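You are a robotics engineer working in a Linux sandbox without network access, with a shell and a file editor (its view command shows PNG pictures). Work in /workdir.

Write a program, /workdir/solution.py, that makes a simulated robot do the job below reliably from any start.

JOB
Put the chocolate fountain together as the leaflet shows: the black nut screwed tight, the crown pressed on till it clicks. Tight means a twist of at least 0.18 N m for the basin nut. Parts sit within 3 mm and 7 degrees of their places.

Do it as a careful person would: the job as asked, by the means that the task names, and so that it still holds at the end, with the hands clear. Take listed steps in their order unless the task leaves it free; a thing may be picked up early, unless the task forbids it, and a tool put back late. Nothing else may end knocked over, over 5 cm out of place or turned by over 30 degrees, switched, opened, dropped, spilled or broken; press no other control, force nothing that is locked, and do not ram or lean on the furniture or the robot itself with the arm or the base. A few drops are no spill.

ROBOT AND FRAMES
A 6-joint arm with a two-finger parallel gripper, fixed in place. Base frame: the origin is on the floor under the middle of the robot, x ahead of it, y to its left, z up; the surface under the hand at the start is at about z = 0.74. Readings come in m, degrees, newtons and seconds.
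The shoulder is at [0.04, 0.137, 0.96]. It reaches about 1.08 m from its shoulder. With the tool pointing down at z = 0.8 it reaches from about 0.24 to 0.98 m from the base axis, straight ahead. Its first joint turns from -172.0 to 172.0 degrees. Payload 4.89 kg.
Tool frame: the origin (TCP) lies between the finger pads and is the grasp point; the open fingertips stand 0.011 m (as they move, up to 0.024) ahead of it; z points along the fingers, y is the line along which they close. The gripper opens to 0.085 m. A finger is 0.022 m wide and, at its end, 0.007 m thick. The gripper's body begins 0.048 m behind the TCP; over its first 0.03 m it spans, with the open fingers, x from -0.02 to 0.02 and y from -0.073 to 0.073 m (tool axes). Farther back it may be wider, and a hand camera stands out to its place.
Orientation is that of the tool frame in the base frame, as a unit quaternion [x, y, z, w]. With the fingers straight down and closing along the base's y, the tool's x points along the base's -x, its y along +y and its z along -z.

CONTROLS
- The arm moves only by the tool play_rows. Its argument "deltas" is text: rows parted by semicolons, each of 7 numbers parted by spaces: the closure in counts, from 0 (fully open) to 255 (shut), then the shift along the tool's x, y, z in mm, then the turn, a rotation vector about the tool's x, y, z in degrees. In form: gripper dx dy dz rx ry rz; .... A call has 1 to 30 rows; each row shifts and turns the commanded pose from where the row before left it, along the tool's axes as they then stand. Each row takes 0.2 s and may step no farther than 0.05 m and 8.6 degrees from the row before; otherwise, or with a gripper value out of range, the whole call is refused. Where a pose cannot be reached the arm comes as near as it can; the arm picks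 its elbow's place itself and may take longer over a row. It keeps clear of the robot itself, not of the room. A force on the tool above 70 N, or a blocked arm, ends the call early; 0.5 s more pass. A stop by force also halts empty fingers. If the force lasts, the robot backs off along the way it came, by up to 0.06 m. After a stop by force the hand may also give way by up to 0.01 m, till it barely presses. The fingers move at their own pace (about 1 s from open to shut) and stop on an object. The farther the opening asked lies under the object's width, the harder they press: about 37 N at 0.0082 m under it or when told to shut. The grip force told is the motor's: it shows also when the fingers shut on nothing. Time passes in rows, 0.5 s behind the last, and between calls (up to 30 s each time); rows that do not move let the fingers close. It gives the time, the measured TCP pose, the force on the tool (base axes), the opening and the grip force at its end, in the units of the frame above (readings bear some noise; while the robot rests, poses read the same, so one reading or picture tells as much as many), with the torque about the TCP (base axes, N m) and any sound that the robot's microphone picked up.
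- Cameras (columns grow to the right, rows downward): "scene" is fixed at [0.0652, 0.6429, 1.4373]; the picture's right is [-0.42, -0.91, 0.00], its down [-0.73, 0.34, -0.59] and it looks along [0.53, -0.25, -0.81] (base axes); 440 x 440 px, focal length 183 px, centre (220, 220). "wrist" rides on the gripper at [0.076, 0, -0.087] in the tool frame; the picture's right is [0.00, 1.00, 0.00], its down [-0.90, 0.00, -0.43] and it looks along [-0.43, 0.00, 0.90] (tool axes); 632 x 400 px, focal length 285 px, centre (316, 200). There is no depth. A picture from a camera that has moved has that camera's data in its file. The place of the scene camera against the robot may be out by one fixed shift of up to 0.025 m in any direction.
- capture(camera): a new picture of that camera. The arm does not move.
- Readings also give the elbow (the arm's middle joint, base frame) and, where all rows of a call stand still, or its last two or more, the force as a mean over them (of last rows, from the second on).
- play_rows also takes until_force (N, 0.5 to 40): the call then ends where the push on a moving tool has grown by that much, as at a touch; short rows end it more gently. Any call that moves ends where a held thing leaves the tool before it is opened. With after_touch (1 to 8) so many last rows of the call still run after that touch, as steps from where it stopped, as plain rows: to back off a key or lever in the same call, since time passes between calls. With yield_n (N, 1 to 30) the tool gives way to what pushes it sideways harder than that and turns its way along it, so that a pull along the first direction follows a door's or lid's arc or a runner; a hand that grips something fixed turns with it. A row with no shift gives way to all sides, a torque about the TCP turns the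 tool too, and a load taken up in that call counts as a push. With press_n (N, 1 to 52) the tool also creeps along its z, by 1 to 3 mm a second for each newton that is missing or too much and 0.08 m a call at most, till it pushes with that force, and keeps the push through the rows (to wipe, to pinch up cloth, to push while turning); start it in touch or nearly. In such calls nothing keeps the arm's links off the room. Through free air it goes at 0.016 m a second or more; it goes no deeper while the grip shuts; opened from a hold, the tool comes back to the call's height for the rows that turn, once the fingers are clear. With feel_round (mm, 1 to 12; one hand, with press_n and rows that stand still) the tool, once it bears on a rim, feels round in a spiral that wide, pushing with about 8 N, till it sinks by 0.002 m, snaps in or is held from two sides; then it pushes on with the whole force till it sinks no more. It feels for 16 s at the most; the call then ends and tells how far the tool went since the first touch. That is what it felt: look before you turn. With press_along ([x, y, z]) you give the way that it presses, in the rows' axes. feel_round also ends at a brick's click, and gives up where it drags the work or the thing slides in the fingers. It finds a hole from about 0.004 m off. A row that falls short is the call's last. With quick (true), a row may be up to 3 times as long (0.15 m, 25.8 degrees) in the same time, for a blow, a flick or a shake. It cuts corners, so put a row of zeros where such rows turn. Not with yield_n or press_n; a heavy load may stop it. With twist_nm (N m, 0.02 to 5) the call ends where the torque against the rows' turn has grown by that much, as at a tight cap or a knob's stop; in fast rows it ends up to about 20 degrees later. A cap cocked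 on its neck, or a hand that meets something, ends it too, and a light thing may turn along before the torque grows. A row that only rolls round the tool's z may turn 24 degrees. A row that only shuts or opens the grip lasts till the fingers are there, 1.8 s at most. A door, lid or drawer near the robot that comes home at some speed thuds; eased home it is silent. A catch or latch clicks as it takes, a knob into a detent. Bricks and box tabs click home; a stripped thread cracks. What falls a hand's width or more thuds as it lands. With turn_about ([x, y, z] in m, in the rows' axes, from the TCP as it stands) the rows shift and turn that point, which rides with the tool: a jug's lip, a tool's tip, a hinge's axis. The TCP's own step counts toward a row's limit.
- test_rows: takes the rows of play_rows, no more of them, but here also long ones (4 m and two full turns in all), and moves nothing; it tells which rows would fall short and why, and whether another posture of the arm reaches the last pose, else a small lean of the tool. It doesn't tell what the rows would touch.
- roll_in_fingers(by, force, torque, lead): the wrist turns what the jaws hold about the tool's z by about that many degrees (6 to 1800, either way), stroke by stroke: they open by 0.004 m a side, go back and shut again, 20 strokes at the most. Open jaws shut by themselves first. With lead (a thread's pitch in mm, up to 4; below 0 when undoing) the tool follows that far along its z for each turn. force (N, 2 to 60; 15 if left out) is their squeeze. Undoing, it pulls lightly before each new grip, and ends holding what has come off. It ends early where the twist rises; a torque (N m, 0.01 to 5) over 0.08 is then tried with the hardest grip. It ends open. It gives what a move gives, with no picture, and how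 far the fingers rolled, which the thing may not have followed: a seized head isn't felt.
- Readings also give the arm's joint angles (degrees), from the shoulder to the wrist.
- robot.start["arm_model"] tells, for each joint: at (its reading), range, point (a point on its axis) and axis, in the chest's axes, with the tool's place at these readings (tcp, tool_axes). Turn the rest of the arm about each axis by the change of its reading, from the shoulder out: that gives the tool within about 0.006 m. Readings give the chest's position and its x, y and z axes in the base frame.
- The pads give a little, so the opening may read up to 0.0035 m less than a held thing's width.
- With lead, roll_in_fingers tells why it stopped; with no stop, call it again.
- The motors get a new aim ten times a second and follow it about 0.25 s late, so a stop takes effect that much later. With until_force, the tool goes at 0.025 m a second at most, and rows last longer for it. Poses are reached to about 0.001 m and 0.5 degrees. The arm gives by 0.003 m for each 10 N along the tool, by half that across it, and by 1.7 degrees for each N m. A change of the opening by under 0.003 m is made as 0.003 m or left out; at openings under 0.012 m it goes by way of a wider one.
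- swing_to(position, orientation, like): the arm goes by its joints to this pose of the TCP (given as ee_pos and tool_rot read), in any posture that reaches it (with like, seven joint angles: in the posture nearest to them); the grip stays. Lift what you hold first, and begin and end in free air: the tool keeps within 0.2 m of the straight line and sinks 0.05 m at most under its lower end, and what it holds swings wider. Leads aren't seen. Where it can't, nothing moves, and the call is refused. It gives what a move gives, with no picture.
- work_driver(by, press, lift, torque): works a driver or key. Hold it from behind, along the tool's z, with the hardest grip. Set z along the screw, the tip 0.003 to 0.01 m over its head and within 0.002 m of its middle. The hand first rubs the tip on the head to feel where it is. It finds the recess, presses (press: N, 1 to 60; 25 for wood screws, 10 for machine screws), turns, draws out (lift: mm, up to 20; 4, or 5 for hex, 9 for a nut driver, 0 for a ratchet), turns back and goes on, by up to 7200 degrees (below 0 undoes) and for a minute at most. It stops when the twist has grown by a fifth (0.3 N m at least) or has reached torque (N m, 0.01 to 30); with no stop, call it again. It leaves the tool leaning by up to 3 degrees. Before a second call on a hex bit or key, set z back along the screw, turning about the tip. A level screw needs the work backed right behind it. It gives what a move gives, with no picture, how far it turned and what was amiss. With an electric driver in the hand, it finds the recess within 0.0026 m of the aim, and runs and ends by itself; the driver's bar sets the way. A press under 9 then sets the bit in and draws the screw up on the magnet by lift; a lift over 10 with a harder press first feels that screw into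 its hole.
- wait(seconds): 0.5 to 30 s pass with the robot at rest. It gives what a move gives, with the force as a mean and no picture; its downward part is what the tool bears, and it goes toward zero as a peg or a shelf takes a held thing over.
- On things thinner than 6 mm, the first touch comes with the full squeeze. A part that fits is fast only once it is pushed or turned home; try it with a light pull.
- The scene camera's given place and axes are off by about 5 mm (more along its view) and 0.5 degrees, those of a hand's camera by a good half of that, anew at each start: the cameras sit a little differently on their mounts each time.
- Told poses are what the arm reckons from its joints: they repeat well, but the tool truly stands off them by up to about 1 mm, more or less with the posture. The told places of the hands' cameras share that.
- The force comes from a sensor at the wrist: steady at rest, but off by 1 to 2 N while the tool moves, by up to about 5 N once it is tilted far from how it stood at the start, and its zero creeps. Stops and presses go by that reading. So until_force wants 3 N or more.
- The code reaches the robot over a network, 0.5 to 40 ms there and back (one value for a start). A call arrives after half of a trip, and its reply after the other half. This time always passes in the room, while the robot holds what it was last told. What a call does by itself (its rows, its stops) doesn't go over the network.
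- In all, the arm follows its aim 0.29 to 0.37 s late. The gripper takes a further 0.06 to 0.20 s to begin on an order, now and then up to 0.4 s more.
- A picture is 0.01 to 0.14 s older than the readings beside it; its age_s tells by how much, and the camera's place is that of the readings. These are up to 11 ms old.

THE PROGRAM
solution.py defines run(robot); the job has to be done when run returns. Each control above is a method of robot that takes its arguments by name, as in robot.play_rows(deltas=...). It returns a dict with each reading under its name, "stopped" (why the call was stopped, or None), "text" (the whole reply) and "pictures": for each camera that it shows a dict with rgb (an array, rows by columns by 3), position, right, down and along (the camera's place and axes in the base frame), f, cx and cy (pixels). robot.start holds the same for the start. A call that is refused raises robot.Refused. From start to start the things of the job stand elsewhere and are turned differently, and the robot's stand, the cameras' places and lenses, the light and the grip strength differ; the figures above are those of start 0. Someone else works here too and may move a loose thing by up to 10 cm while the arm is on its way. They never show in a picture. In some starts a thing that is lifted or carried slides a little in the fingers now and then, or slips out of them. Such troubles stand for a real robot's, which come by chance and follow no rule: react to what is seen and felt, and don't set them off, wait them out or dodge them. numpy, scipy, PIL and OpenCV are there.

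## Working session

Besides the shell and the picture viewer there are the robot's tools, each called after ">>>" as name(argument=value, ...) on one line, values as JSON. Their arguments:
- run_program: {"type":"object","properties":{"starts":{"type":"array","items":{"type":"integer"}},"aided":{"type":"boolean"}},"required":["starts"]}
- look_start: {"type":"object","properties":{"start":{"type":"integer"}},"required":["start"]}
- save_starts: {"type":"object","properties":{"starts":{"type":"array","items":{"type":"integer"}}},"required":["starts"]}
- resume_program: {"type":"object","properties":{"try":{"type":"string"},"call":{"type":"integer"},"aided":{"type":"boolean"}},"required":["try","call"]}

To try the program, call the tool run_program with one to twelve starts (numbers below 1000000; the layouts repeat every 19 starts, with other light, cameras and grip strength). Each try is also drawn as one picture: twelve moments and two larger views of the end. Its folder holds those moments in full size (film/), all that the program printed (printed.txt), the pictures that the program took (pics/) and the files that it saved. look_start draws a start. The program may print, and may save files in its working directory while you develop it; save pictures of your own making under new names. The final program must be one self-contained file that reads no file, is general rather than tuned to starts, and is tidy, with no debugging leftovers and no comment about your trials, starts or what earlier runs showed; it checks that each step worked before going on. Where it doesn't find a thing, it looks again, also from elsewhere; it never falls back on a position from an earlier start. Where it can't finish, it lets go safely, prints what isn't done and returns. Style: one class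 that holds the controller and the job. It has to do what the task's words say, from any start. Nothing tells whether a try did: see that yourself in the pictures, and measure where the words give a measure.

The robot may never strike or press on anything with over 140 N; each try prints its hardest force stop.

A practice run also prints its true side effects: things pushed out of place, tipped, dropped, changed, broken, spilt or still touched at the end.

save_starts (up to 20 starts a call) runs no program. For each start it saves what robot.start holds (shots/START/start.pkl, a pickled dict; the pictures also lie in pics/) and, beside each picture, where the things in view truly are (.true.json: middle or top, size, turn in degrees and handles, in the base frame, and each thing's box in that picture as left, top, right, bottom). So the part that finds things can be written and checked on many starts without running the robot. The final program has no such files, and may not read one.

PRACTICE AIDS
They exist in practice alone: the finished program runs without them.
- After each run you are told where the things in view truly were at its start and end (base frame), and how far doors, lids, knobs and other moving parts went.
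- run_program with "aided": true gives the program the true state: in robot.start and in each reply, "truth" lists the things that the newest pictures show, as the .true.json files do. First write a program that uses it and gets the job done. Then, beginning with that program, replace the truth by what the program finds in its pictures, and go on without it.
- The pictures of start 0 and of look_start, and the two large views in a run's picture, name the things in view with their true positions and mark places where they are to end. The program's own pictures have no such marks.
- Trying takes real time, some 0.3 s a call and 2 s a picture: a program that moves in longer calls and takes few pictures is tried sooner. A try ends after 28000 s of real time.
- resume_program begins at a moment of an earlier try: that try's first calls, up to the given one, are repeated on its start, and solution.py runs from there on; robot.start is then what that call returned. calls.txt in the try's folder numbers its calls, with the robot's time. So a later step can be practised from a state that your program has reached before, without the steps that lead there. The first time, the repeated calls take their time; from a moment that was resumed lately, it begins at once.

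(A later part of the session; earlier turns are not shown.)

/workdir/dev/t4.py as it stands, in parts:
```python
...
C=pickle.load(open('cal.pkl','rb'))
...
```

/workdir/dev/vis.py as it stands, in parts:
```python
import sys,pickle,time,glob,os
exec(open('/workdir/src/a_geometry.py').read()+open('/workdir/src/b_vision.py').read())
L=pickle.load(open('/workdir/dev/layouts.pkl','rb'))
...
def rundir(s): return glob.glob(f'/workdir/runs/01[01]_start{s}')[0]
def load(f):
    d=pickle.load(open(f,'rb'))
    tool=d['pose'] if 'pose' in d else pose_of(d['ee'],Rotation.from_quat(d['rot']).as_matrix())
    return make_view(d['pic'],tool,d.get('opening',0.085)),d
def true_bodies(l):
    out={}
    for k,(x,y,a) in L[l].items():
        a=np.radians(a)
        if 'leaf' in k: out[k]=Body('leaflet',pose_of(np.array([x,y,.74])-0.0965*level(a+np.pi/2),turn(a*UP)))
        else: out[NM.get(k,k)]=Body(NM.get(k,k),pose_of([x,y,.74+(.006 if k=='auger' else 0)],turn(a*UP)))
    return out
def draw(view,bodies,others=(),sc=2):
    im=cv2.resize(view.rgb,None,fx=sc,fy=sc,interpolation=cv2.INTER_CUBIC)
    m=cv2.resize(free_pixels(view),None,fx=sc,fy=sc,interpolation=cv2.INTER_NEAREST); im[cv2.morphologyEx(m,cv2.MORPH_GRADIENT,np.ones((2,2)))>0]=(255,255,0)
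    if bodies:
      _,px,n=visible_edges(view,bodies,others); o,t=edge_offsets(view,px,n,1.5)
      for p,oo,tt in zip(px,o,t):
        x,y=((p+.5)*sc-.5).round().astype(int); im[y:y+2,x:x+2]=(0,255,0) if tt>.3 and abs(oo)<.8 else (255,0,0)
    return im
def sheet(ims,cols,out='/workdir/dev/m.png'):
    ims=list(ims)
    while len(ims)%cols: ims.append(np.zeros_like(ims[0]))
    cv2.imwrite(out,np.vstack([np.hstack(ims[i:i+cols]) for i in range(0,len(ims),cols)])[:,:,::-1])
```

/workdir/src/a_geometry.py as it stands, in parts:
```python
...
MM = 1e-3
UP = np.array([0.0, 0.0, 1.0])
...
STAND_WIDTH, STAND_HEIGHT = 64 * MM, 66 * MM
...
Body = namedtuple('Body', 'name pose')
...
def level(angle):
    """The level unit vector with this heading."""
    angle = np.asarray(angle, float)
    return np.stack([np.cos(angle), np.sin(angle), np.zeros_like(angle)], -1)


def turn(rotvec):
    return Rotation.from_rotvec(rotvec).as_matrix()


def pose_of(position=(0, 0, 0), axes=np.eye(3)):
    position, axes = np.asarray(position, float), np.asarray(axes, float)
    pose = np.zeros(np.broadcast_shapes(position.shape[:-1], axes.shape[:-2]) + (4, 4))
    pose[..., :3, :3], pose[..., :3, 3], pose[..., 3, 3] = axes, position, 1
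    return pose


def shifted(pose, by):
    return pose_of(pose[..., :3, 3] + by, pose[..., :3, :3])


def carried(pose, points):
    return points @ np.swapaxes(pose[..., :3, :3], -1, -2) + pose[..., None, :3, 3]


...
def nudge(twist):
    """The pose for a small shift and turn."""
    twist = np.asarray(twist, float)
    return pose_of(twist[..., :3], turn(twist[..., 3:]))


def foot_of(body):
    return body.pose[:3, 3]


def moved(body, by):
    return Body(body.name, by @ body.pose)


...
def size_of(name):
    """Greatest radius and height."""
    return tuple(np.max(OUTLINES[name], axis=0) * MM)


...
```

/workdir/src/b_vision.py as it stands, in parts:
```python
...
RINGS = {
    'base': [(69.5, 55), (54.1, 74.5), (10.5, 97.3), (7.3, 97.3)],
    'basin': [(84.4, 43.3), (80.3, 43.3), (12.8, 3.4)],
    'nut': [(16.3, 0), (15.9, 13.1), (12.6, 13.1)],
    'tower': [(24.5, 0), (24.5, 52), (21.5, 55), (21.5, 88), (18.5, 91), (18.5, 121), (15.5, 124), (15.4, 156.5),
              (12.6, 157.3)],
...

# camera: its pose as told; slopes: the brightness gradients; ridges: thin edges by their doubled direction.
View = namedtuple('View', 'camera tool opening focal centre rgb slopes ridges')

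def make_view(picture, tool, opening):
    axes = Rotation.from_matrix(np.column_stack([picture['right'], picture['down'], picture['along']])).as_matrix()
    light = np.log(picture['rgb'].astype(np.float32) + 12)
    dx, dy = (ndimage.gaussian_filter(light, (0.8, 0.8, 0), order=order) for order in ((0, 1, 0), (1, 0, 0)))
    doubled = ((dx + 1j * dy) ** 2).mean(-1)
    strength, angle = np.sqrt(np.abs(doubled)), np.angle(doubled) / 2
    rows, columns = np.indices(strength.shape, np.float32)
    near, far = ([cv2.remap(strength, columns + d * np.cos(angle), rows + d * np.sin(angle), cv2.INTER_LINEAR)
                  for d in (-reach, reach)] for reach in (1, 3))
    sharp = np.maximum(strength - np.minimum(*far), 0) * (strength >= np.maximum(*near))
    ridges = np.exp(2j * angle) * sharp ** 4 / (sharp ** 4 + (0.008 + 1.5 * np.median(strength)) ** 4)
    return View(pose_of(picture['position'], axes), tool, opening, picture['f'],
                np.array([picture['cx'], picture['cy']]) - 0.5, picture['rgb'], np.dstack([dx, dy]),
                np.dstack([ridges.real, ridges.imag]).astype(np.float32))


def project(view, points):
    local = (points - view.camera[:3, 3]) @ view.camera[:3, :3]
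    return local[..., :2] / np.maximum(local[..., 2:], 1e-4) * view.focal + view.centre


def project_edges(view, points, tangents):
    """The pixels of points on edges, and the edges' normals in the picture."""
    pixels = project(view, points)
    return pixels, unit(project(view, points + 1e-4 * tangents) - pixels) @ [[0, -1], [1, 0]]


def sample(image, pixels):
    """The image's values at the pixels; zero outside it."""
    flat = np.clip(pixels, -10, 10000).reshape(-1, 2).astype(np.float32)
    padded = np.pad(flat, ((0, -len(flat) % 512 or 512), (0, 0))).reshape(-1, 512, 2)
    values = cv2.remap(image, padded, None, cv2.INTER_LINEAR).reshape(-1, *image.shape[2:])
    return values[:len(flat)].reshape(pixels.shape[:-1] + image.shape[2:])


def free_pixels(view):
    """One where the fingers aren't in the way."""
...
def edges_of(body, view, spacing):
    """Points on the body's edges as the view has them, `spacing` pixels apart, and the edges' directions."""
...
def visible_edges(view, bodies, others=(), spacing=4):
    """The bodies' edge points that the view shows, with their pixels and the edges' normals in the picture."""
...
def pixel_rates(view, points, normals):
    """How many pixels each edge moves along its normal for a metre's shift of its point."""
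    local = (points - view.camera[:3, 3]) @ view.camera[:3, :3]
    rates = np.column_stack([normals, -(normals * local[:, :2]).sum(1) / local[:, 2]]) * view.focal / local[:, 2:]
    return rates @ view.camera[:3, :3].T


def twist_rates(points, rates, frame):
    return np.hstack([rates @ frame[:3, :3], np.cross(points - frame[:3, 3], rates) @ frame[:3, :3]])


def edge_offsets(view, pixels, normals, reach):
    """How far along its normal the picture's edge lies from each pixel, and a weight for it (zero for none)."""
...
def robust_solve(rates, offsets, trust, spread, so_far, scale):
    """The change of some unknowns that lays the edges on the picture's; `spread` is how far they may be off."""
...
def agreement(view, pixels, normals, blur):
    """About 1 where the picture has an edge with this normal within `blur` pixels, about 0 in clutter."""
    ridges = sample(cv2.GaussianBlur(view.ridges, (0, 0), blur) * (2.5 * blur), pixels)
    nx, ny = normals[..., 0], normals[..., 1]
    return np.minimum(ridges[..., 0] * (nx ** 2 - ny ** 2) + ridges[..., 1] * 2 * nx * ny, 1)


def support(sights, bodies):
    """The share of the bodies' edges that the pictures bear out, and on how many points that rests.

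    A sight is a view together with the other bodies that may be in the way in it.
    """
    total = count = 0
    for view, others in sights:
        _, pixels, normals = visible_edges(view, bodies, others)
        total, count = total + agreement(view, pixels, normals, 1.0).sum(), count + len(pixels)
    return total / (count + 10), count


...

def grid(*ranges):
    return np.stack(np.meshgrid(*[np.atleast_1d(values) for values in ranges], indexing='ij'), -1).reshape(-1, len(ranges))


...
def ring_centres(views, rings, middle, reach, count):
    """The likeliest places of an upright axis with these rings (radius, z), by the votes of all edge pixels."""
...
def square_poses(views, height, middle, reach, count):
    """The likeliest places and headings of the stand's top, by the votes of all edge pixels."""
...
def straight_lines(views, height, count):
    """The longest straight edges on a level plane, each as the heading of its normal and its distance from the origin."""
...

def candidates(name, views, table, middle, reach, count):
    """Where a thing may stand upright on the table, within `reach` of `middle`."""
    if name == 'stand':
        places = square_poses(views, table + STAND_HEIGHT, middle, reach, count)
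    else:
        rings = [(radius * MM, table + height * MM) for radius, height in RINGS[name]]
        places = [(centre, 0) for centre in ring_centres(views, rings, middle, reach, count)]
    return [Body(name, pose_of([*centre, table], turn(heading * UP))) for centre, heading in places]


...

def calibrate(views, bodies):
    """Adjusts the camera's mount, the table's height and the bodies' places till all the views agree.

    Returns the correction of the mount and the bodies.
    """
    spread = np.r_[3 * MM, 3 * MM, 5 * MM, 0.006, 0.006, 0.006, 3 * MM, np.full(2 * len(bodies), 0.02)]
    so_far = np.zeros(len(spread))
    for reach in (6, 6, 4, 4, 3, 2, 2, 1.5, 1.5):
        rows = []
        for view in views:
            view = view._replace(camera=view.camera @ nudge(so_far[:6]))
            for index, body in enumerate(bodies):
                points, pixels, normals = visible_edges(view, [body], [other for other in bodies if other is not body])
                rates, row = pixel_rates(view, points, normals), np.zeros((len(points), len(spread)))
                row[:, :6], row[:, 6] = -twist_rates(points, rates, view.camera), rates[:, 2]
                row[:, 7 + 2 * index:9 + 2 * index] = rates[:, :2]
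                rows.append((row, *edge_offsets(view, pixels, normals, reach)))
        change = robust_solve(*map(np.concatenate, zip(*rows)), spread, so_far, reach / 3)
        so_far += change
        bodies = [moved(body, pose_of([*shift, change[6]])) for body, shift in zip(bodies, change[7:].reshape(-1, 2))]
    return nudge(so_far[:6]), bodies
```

```bash
cd /workdir; python3 - <<'E'
p='src/b_vision.py'; s=open(p).read()
a=s.index("def candidates("); b=s.index("def calibrate(views")
s=s[:a]+'''def candidates(stack, views, middle, reach, count):
    """A stack of upright bodies, moved to each place within `reach` of `middle` where the pictures hint at it."""
    floor = foot_of(stack[0])[2]
    if stack[0].name == 'stand':
        places = square_poses(views, floor + STAND_HEIGHT, middle, reach, count)
    else:
        rings = [(radius * MM, foot_of(body)[2] + height * MM) for body in stack for radius, height in RINGS[body.name]]
        places = [(centre, 0) for centre in ring_centres(views, rings, middle, reach, count)]
    moves = [pose_of([*centre, floor], turn(heading * UP)) @ np.linalg.inv(stack[0].pose) for centre, heading in places]
    return [[moved(body, move) for body in stack] for move in moves]


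def find_leaflets(sights, table):
    """The leaflets on their boards: long straight edges on the table, with a leaning side at one end at least."""
    views, rated = [view for view, _ in sights], []
    for heading, distance in straight_lines(views, table, 30):
        board = Body('leaflet', pose_of(distance * level(heading) + table * UP, turn((heading - np.pi / 2) * UP)))
        slides = np.arange(-1, 1, 5 * MM)[:, None] * board.pose[:3, 0]
        points, tangents = edges_of(board, views[0]._replace(camera=shifted(board.pose, 0.6 * UP)), 6)
        total = 0
        for view in views:
            pixels, normals = project_edges(view, points + slides[:, None], tangents)
            total = total + ((agreement(view, pixels, normals, 2) - 0.2) * sample(free_pixels(view), pixels)).sum(1)
        board = Body('leaflet', shifted(board.pose, slides[np.argmax(total)]))
        board, = refine(sights, [board], [0.01, 0.01, 0, 0, 0, 0.03], reaches=(5, 3, 2))
        points, shares = borne_out(sights, [board])
        at_foot = points[:, 2] < table + MM
        if min(shares[part].sum() / (part.sum() + 20) for part in (at_foot, ~at_foot)) > 0.3:
            rated.append((shares.sum(), board))
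    boards = []
    for _, board in sorted(rated, key=lambda pair: -pair[0]):
        if all(np.linalg.norm(foot_of(board) - foot_of(other)) > 0.35 for other in boards):
            boards.append(board)
    return boards


'''+s[b:]
a=s.index("def support("); b=s.index("def grid(")
s=s[:a]+'''def borne_out(sights, bodies):
    """The bodies' edge points in all the sights, and how well the pictures agree with each.

    A sight is a view together with the other bodies that may be in the way in it.
    """
    found = []
    for view, others in sights:
        points, pixels, normals = visible_edges(view, bodies, others)
        found.append((points, agreement(view, pixels, normals, 1.0)))
    return map(np.concatenate, zip(*found))


def support(sights, bodies):
    """The share of the bodies' edges that the pictures bear out, and on how many points that rests."""
    _, shares = borne_out(sights, bodies)
    return shares.sum() / (len(shares) + 10), len(shares)


def best_twist(sights, bodies, twists, blur, frame=None):
    """The bodies after that one of the twists (in `frame`, else the first body's) which suits the pictures best."""
    frame = bodies[0].pose if frame is None else frame
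    moves = frame @ nudge(twists) @ np.linalg.inv(frame)
    total, count = np.zeros(len(moves)), np.zeros(len(moves))
    for view, others in sights:
        points, _, normals = visible_edges(view, bodies, others, spacing=7)
        pixels = project(view, carried(moves, points))
        shown = sample(free_pixels(view), pixels) > 0
        total, count = total + (agreement(view, pixels, normals, blur) * shown).sum(1), count + shown.sum(1)
    return [moved(body, moves[np.argmax(total / (count + 0.3 * count.max() + 1))]) for body in bodies]


def refine(sights, bodies, spread, frame=None, reaches=(3, 2, 1.5)):
    """The bodies, moved as one till their edges lie on those of the pictures."""
    frame, so_far = bodies[0].pose if frame is None else frame, np.zeros(6)
    for reach in reaches:
        rows = []
        for view, others in sights:
            points, pixels, normals = visible_edges(view, bodies, others)
            rows.append((twist_rates(points, pixel_rates(view, points, normals), frame),
                         *edge_offsets(view, pixels, normals, reach)))
        change = robust_solve(*map(np.concatenate, zip(*rows)), spread, so_far, reach / 3)
        so_far += change
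        move = frame @ nudge(change) @ np.linalg.inv(frame)
        bodies, frame = [moved(body, move) for body in bodies], move @ frame
    return bodies


def slide_to_fit(sights, stack):
    """A stack that stands on the table, slid till it fits the pictures."""
    return refine(sights, stack, [4 * MM, 4 * MM, 0, 0, 0, 0.1 * (stack[0].name == 'stand')])


'''+s[b:]
s=s.replace('''    return View(pose_of(picture['position'], axes), tool''','''    return View(pose_of(picture['position'], axes) @ mount, tool''').replace("def make_view(picture, tool, opening):","def make_view(picture, tool, opening, mount=np.eye(4)):")
s=s.replace("# camera: its pose as told; slopes:","# slopes:")
open(p,'w').write(s)
E
cd dev; cat > t6.py <<'E'
from vis import *
from multiprocessing import Pool
def overlap(a,b): return np.linalg.norm((foot_of(a)-foot_of(b))[:2])<0.8*(size_of(a.name)[0]+size_of(b.name)[0])
def one(s):
    t=time.time(); T=true_bodies(s%19)
    V=[load(f'{rundir(s)}/{n}.pkl')[0] for n in 'v0 v1 v2 v3 v4 v5 c0 c1 c2'.split()]
    def rate(name,V,B,z,middle,reach,count):
        out=[]
        for st in candidates([Body(name,pose_of([0,0,z]))],V,middle,reach,count):
            if any(overlap(st[0],b) for b in B): continue
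            S=[(v,B) for v in V]; st=slide_to_fit(S,st); out.append((*support(S,st),np.linalg.norm(foot_of(st[0])-foot_of(T[name]))*1e3,st[0]))
        out.sort(key=lambda o:-o[0]); return out
    r='%d'%s
    for v in V[:3]:
        o=rate('base',[v],[],.74,v.tool[:3,3],0.5,5); r+=' [%s]'%' '.join('%.2f/%d%s'%(a,n,'*' if d<15 else '') for a,n,d,_ in o[:2])
    B=[rate('base',V[:6],[],.74,V[1].tool[:3,3],0.5,5)[0][3]]
    m,B=calibrate(V,B); V1=[v._replace(camera=v.camera@m) for v in V]; z=foot_of(B[0])[2]
    for name in ('basin','large tier','tower','medium tier','stand','crown','small tier','nut'):
        o=rate(name,V1,B,z,foot_of(B[0]),0.6,20 if name in('stand','nut') else 8); f=[x for x in o if x[2]>8]
        r+=' %s %s/%.2f'%(name[:3],'%.2f'%o[0][0] if o[0][2]<8 else 'XX',f[0][0] if f else 0)
        if o[0][2]<8: B.append(o[0][3])
    m2,B=calibrate(V1,B); V1=[v._replace(camera=v.camera@m2) for v in V1]
    err=np.array([foot_of(b)-foot_of(T[b.name]) for b in B])*1e3
    Ls=find_leaflets([(v,B) for v in V1],foot_of(B[0])[2])
    r+='\n    2nd %s %s mean %s max %.1f leaflets %s of %d  %.0fs'%((m2[:3,3]*1e3).round(1),np.degrees(Rotation.from_matrix(m2[:3,:3]).as_rotvec()).round(2),err.mean(0).round(1),np.abs(err-err.mean(0)).max(),[round(min(np.linalg.norm(foot_of(b)-foot_of(T[k])) for k in T if 'leaf' in k)*1e3) for b in Ls],sum('leaf' in k for k in T),time.time()-t)
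    print(r,flush=True)
if __name__=='__main__':
    cv2.setNumThreads(1); Pool(2).map(one,range(19,38),1)
E
export OMP_NUM_THREADS=1 OPENBLAS_NUM_THREADS=1; python3 t6.py
```

```text
20 [0.64/64* 0.28/185] [0.65/116* 0.27/193] [0.67/103* 0.31/149] bas 0.72/0.17 lar 0.72/0.20 tow 0.63/0.07 med 0.69/0.21 sta XX/0.11 cro 0.58/0.29 sma 0.71/0.17 nut 0.59/0.21
    2nd [-0.1  0.1 -0.3] [-0.01  0.01  0.03] mean [ 0.5 -1.4 -0.6] max 0.9 leaflets [4] of 1  19s
19 [0.65/72* 0.29/198] [0.53/137* 0.31/200] [0.68/106* 0.20/165] bas 0.72/0.14 lar 0.64/0.22 tow 0.62/0.13 med 0.67/0.23 sta 0.62/0.17 cro 0.66/0.20 sma 0.68/0.17 nut 0.60/0.19
    2nd [-0.   0.  -0.5] [-0.04  0.01  0.  ] mean [ 0.  -0.5 -0.4] max 0.7 leaflets [3, 127] of 2  20s
21 [0.64/58* 0.26/187] [0.60/92* 0.32/200] [0.65/85* 0.33/147] bas 0.76/0.17 lar 0.75/0.24 tow 0.65/0.07 med 0.68/0.24 sta 0.72/0.22 cro 0.64/0.29 sma 0.68/0.30 nut 0.70/0.21
    2nd [-0.1  0.1 -0.4] [-0.04  0.02 -0.03] mean [0.6 1.  1.6] max 0.7 leaflets [11, 15] of 2  20s
22 [0.64/68* 0.36/198] [0.65/140* 0.30/138] [0.70/117* 0.32/151] bas 0.77/0.16 lar 0.70/0.20 tow 0.56/0.12 med 0.70/0.20 sta 0.66/0.15 cro 0.61/0.28 sma 0.68/0.19 nut 0.69/0.23
    2nd [-0.1  0.2 -0. ] [0.03 0.02 0.01] mean [ 0.5 -0.9  0.5] max 0.6 leaflets [9] of 1  20s
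23 [0.69/74* 0.29/200] [0.70/158* 0.27/201] [0.72/145* 0.29/121] bas 0.78/0.14 lar 0.71/0.22 tow 0.65/0.14 med 0.74/0.21 sta 0.73/0.09 cro 0.67/0.27 sma 0.66/0.23 nut 0.69/0.23
    2nd [-0.1 -0.1 -0.1] [-0.05  0.02  0.02] mean [ 0.8 -0.9 -0.1] max 0.7 leaflets [6, 813] of 1  21s
24 [0.66/75* 0.27/196] [0.70/166* 0.33/200] [0.68/159* 0.31/185] bas 0.72/0.13 lar 0.71/0.21 tow 0.61/0.12 med 0.73/0.20 sta 0.65/0.18 cro 0.60/0.30 sma 0.64/0.17 nut 0.56/0.27
    2nd [-0.  -0.1 -0.6] [-0.08 -0.    0.02] mean [-0.7  0.6  0.4] max 0.8 leaflets [4, 871, 787] of 1  20s
25 [0.65/62* 0.23/185] [0.61/128* 0.29/193] [0.70/108* 0.25/156] bas 0.71/0.14 lar 0.56/0.18 tow 0.56/0.12 med 0.67/0.19 sta 0.60/0.18 cro 0.60/0.20 sma 0.64/0.13 nut 0.69/0.20
    2nd [ 0.1 -0.2 -0.2] [-0.06 -0.02 -0.01] mean [ 0.7 -0.8  1.3] max 0.6 leaflets [3, 4, 819] of 2  18s
26 [0.62/69* 0.26/200] [0.58/133* 0.31/202] [0.71/104* 0.32/148] bas 0.70/0.14 lar 0.72/0.24 tow 0.52/0.14 med 0.71/0.26 sta 0.65/0.18 cro 0.63/0.30 sma 0.71/0.28 nut 0.64/0.20
    2nd [-0.   0.3 -0.5] [-0.  0. -0.] mean [0.7 1.4 0.5] max 0.3 leaflets [9, 827] of 1  19s
28 [0.62/80* 0.30/200] [0.63/161* 0.32/202] [0.55/155* 0.28/142] bas 0.70/0.14 lar 0.65/0.24 tow 0.65/0.20 med 0.68/0.25 sta 0.63/0.08 cro 0.67/0.16 sma 0.64/0.11 nut 0.66/0.20
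    2nd [-0.2 -0.  -0.2] [-0.04  0.04  0.01] mean [ 0.3 -0.3  1.4] max 0.8 leaflets [3, 907] of 1  18s
27 [0.64/82* 0.33/201] [0.68/162* 0.27/143] [0.68/157* 0.27/164] bas 0.74/0.15 lar 0.66/0.21 tow 0.66/0.08 med 0.68/0.20 sta 0.62/0.20 cro 0.68/0.31 sma 0.67/0.19 nut 0.68/0.26
    2nd [-0.3 -0.3  0.5] [-0.02  0.06  0.03] mean [-0.4 -0.  -1.1] max 0.5 leaflets [8, 2] of 2  20s
29 [0.67/114* 0.32/197] [0.77/192* 0.28/201] [0.76/190* 0.31/165] bas 0.78/0.10 lar 0.74/0.20 tow 0.64/0.15 med 0.69/0.20 sta 0.62/0.17 cro 0.61/0.24 sma 0.68/0.13 nut 0.65/0.22
    2nd [-0.2 -0.1 -0.3] [-0.03  0.02  0.06] mean [-0.1 -1.6 -0.3] max 0.5 leaflets [9, 916] of 1  19s
30 [0.64/74* 0.32/200] [0.67/171* 0.25/202] [0.64/161* 0.24/147] bas 0.72/0.13 lar 0.59/0.21 tow 0.65/0.18 med 0.72/0.24 sta 0.67/0.11 cro 0.62/0.28 sma 0.64/0.19 nut 0.64/0.22
    2nd [-0.2  0.1 -0.1] [-0.01  0.03 -0.  ] mean [-1.2 -0.   0.5] max 0.7 leaflets [8, 5] of 2  22s
31 [0.54/73* 0.22/194] [0.61/146* 0.29/201] [0.64/112* 0.26/134] bas 0.62/0.15 lar 0.57/0.19 tow 0.55/0.09 med 0.62/0.24 sta 0.64/0.19 cro 0.49/0.21 sma 0.66/0.13 nut 0.61/0.22
    2nd [ 0.1  0.4 -0.3] [ 0.01 -0.03 -0.05] mean [ 1.4 -1.2 -0.6] max 1.2 leaflets [2, 838] of 2  18s
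32 [0.56/85* 0.30/96] [0.63/179* 0.28/160] [0.67/164* 0.31/191] bas 0.71/0.11 lar 0.68/0.21 tow 0.54/0.13 med 0.68/0.22 sta 0.62/0.18 cro 0.63/0.28 sma 0.64/0.17 nut 0.65/0.22
    2nd [-0.  -0.  -0.3] [-0.03 -0.    0.02] mean [0.7 0.9 0.3] max 0.6 leaflets [7, 9] of 2  19s
33 [0.61/63* 0.34/196] [0.56/133* 0.29/143] [0.69/103* 0.27/157] bas 0.78/0.12 lar 0.72/0.21 tow 0.63/0.10 med 0.70/0.20 sta 0.60/0.25 cro 0.68/0.30 sma 0.71/0.19 nut 0.69/0.22
    2nd [ 0.   0.3 -0.8] [-0.02 -0.01 -0.02] mean [ 0.2 -2.5  1.2] max 0.7 leaflets [7, 3] of 2  18s
34 [0.64/92* 0.31/198] [0.66/161* 0.29/203] [0.69/150* 0.23/162] bas 0.74/0.12 lar 0.64/0.20 tow 0.54/0.08 med 0.66/0.20 sta 0.63/0.19 cro 0.58/0.32 sma 0.68/0.17 nut 0.69/0.24
    2nd [-0.1 -0.  -0.6] [-0.06  0.01 -0.  ] mean [-0.6  0.4  0.1] max 0.4 leaflets [7, 17] of 2  18s
35 [0.62/52* 0.25/165] [0.59/88* 0.28/192] [0.62/82* 0.33/186] bas 0.76/0.14 lar 0.68/0.18 tow 0.59/0.07 med 0.71/0.20 sta 0.65/0.23 cro 0.63/0.19 sma 0.65/0.17 nut 0.63/0.30
    2nd [ 0.1 -0.  -0. ] [-0.01 -0.02 -0.03] mean [0.8 0.7 0.6] max 0.7 leaflets [3, 7, 863] of 2  18s
36 [0.65/133* 0.30/200] [0.74/195* 0.30/200] [0.71/195* 0.25/154] bas 0.72/0.11 lar 0.69/0.22 tow 0.60/0.11 med 0.72/0.21 sta 0.63/0.15 cro 0.63/0.32 sma 0.68/0.16 nut 0.67/0.23
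    2nd [-0.  -0.6 -0.2] [-0.13 -0.    0.02] mean [-0.6  1.  -1.8] max 0.7 leaflets [5, 863] of 1  20s
37 [0.74/127* 0.27/200] [0.78/200* 0.27/152] [0.79/196* 0.31/179] bas 0.69/0.17 lar 0.67/0.26 tow 0.66/0.09 med 0.70/0.20 sta 0.65/0.21 cro 0.60/0.34 sma 0.66/0.14 nut 0.66/0.22
    2nd [-0.1 -0.1 -0.2] [-0.04  0.01  0.06] mean [0.  0.1 0.5] max 0.6 leaflets [8, 837, 813] of 1  22s
```

```bash
cd /workdir/dev; cat > t7.py <<'E'
from t4 import *
def one(s):
    V=views(s); T=true_bodies(s%19); z=C[s][1][0][1][2,3]
    B=[Body(*b) for b in C[s][1]]; S=[(v,B) for v in V]; r=str(s)
    Ls=find_leaflets(S,z)
    for b in Ls:
        p,sh=borne_out(S,[b]); f=p[:,2]<z+MM
        g=grid(np.linspace(-.19,.19,60),np.linspace(.02,.28,40)); P=carried(b.pose,g[:,:1]*[1,0,0]+g[:,1:]*[0,.5,.866]); 
        tex=np.array([np.hypot(*sample(cv2.GaussianBlur(v.ridges,(0,0),1),project(v,P)).T) for v in V]); fr=np.array([sample(free_pixels(v),project(v,P)) for v in V])
        r+=' | %4d (%.2f %.2f %.0f) foot %.2f/%d side %.2f/%d tex %.3f'%(round(min(np.linalg.norm(foot_of(b)-foot_of(T[k])) for k in T if 'leaf' in k)*1e3),*foot_of(b)[:2],np.degrees(np.arctan2(b.pose[1,0],b.pose[0,0])),sh[f].mean(),f.sum(),sh[~f].mean(),(~f).sum(),(tex*fr).sum()/fr.sum())
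    print(r,flush=True)
    if s in(24,31,19): sheet([draw(v,Ls,B,sc=1) for v in V[:6]],3,f'm{s}.png')
if __name__=='__main__':
    cv2.setNumThreads(1); Pool(2).map(one,range(19,38),1)
E
export OMP_NUM_THREADS=1 OPENBLAS_NUM_THREADS=1; python3 t7.py
```

```text
19 |    3 (0.57 0.78 2) foot 0.75/295 side 0.60/129 tex 0.103 |  127 (-0.33 0.72 -0) foot 0.55/55 side 0.42/59 tex 0.105
20 |    5 (1.03 0.15 -43) foot 0.64/245 side 0.64/133 tex 0.102
22 |    9 (0.52 0.80 -2) foot 0.79/308 side 0.69/135 tex 0.102
21 |    9 (0.54 0.80 0) foot 0.82/307 side 0.61/174 tex 0.112 |   16 (-0.27 0.62 0) foot 0.79/34 side 0.75/62 tex 0.108
24 |    4 (0.44 0.79 -2) foot 0.71/359 side 0.62/173 tex 0.099 |  871 (-0.41 0.61 1) foot 0.51/59 side 0.72/60 tex 0.112 |  787 (0.70 0.04 1) foot 0.93/35 side 0.54/27 tex 0.280
23 |    9 (0.54 0.80 1) foot 0.79/276 side 0.69/157 tex 0.115 |  813 (-0.26 0.61 1) foot 0.55/26 side 0.91/55 tex 0.099
25 |    3 (0.50 0.83 -2) foot 0.74/339 side 0.60/177 tex 0.094 |    4 (-0.36 0.67 -0) foot 0.63/83 side 0.75/121 tex 0.099 |  817 (0.72 0.04 -0) foot 0.93/24 side 0.90/25 tex 0.440
26 |    8 (0.45 0.80 -1) foot 0.78/342 side 0.62/176 tex 0.103 |  827 (-0.36 0.62 0) foot 0.48/43 side 0.83/58 tex 0.097
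27 |    7 (0.46 0.80 -1) foot 0.80/338 side 0.66/146 tex 0.101 |    1 (-0.36 0.61 -0) foot 0.57/68 side 0.76/94 tex 0.113
28 |   11 (0.58 0.80 -0) foot 0.69/242 side 0.53/119 tex 0.094 |  907 (-0.31 0.62 0) foot 0.51/33 side 0.73/58 tex 0.097
29 |    9 (0.49 0.79 -1) foot 0.68/283 side 0.62/145 tex 0.103 |  905 (-0.41 0.61 0) foot 0.71/47 side 0.77/56 tex 0.104
30 |    8 (0.46 0.79 -0) foot 0.70/304 side 0.56/190 tex 0.101 |    5 (-0.36 0.61 0) foot 0.57/46 side 0.86/54 tex 0.101
31 |    2 (0.56 0.84 1) foot 0.70/257 side 0.66/133 tex 0.086 |    2 (-0.26 0.66 0) foot 0.76/103 side 0.71/148 tex 0.094 |  838 (0.70 0.02 0) foot 0.95/40 side 0.90/29 tex 0.412
32 |    5 (0.35 0.79 -1) foot 0.56/378 side 0.64/233 tex 0.094 |    9 (-0.47 0.61 0) foot 0.74/67 side 0.60/103 tex 0.111
33 |    7 (0.53 0.80 0) foot 0.79/341 side 0.64/174 tex 0.105 |    2 (-0.31 0.61 0) foot 0.75/72 side 0.84/101 tex 0.111
34 |    7 (0.37 0.85 -1) foot 0.72/350 side 0.63/168 tex 0.100 |   19 (-0.43 0.67 -2) foot 0.50/76 side 0.73/120 tex 0.109
35 |    4 (0.46 0.89 0) foot 0.84/315 side 0.61/141 tex 0.092 |    7 (-0.36 0.72 -0) foot 0.67/83 side 0.76/121 tex 0.101 |  863 (0.71 0.06 0) foot 0.98/25 side 0.55/25 tex 0.368
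36 |    5 (0.43 0.79 0) foot 0.75/274 side 0.72/167 tex 0.106 |  863 (-0.41 0.62 -1) foot 0.63/39 side 0.77/60 tex 0.103
37 |    7 (0.36 0.79 -1) foot 0.76/293 side 0.65/166 tex 0.102 |  838 (-0.46 0.61 -0) foot 0.72/50 side 0.75/52 tex 0.108
```

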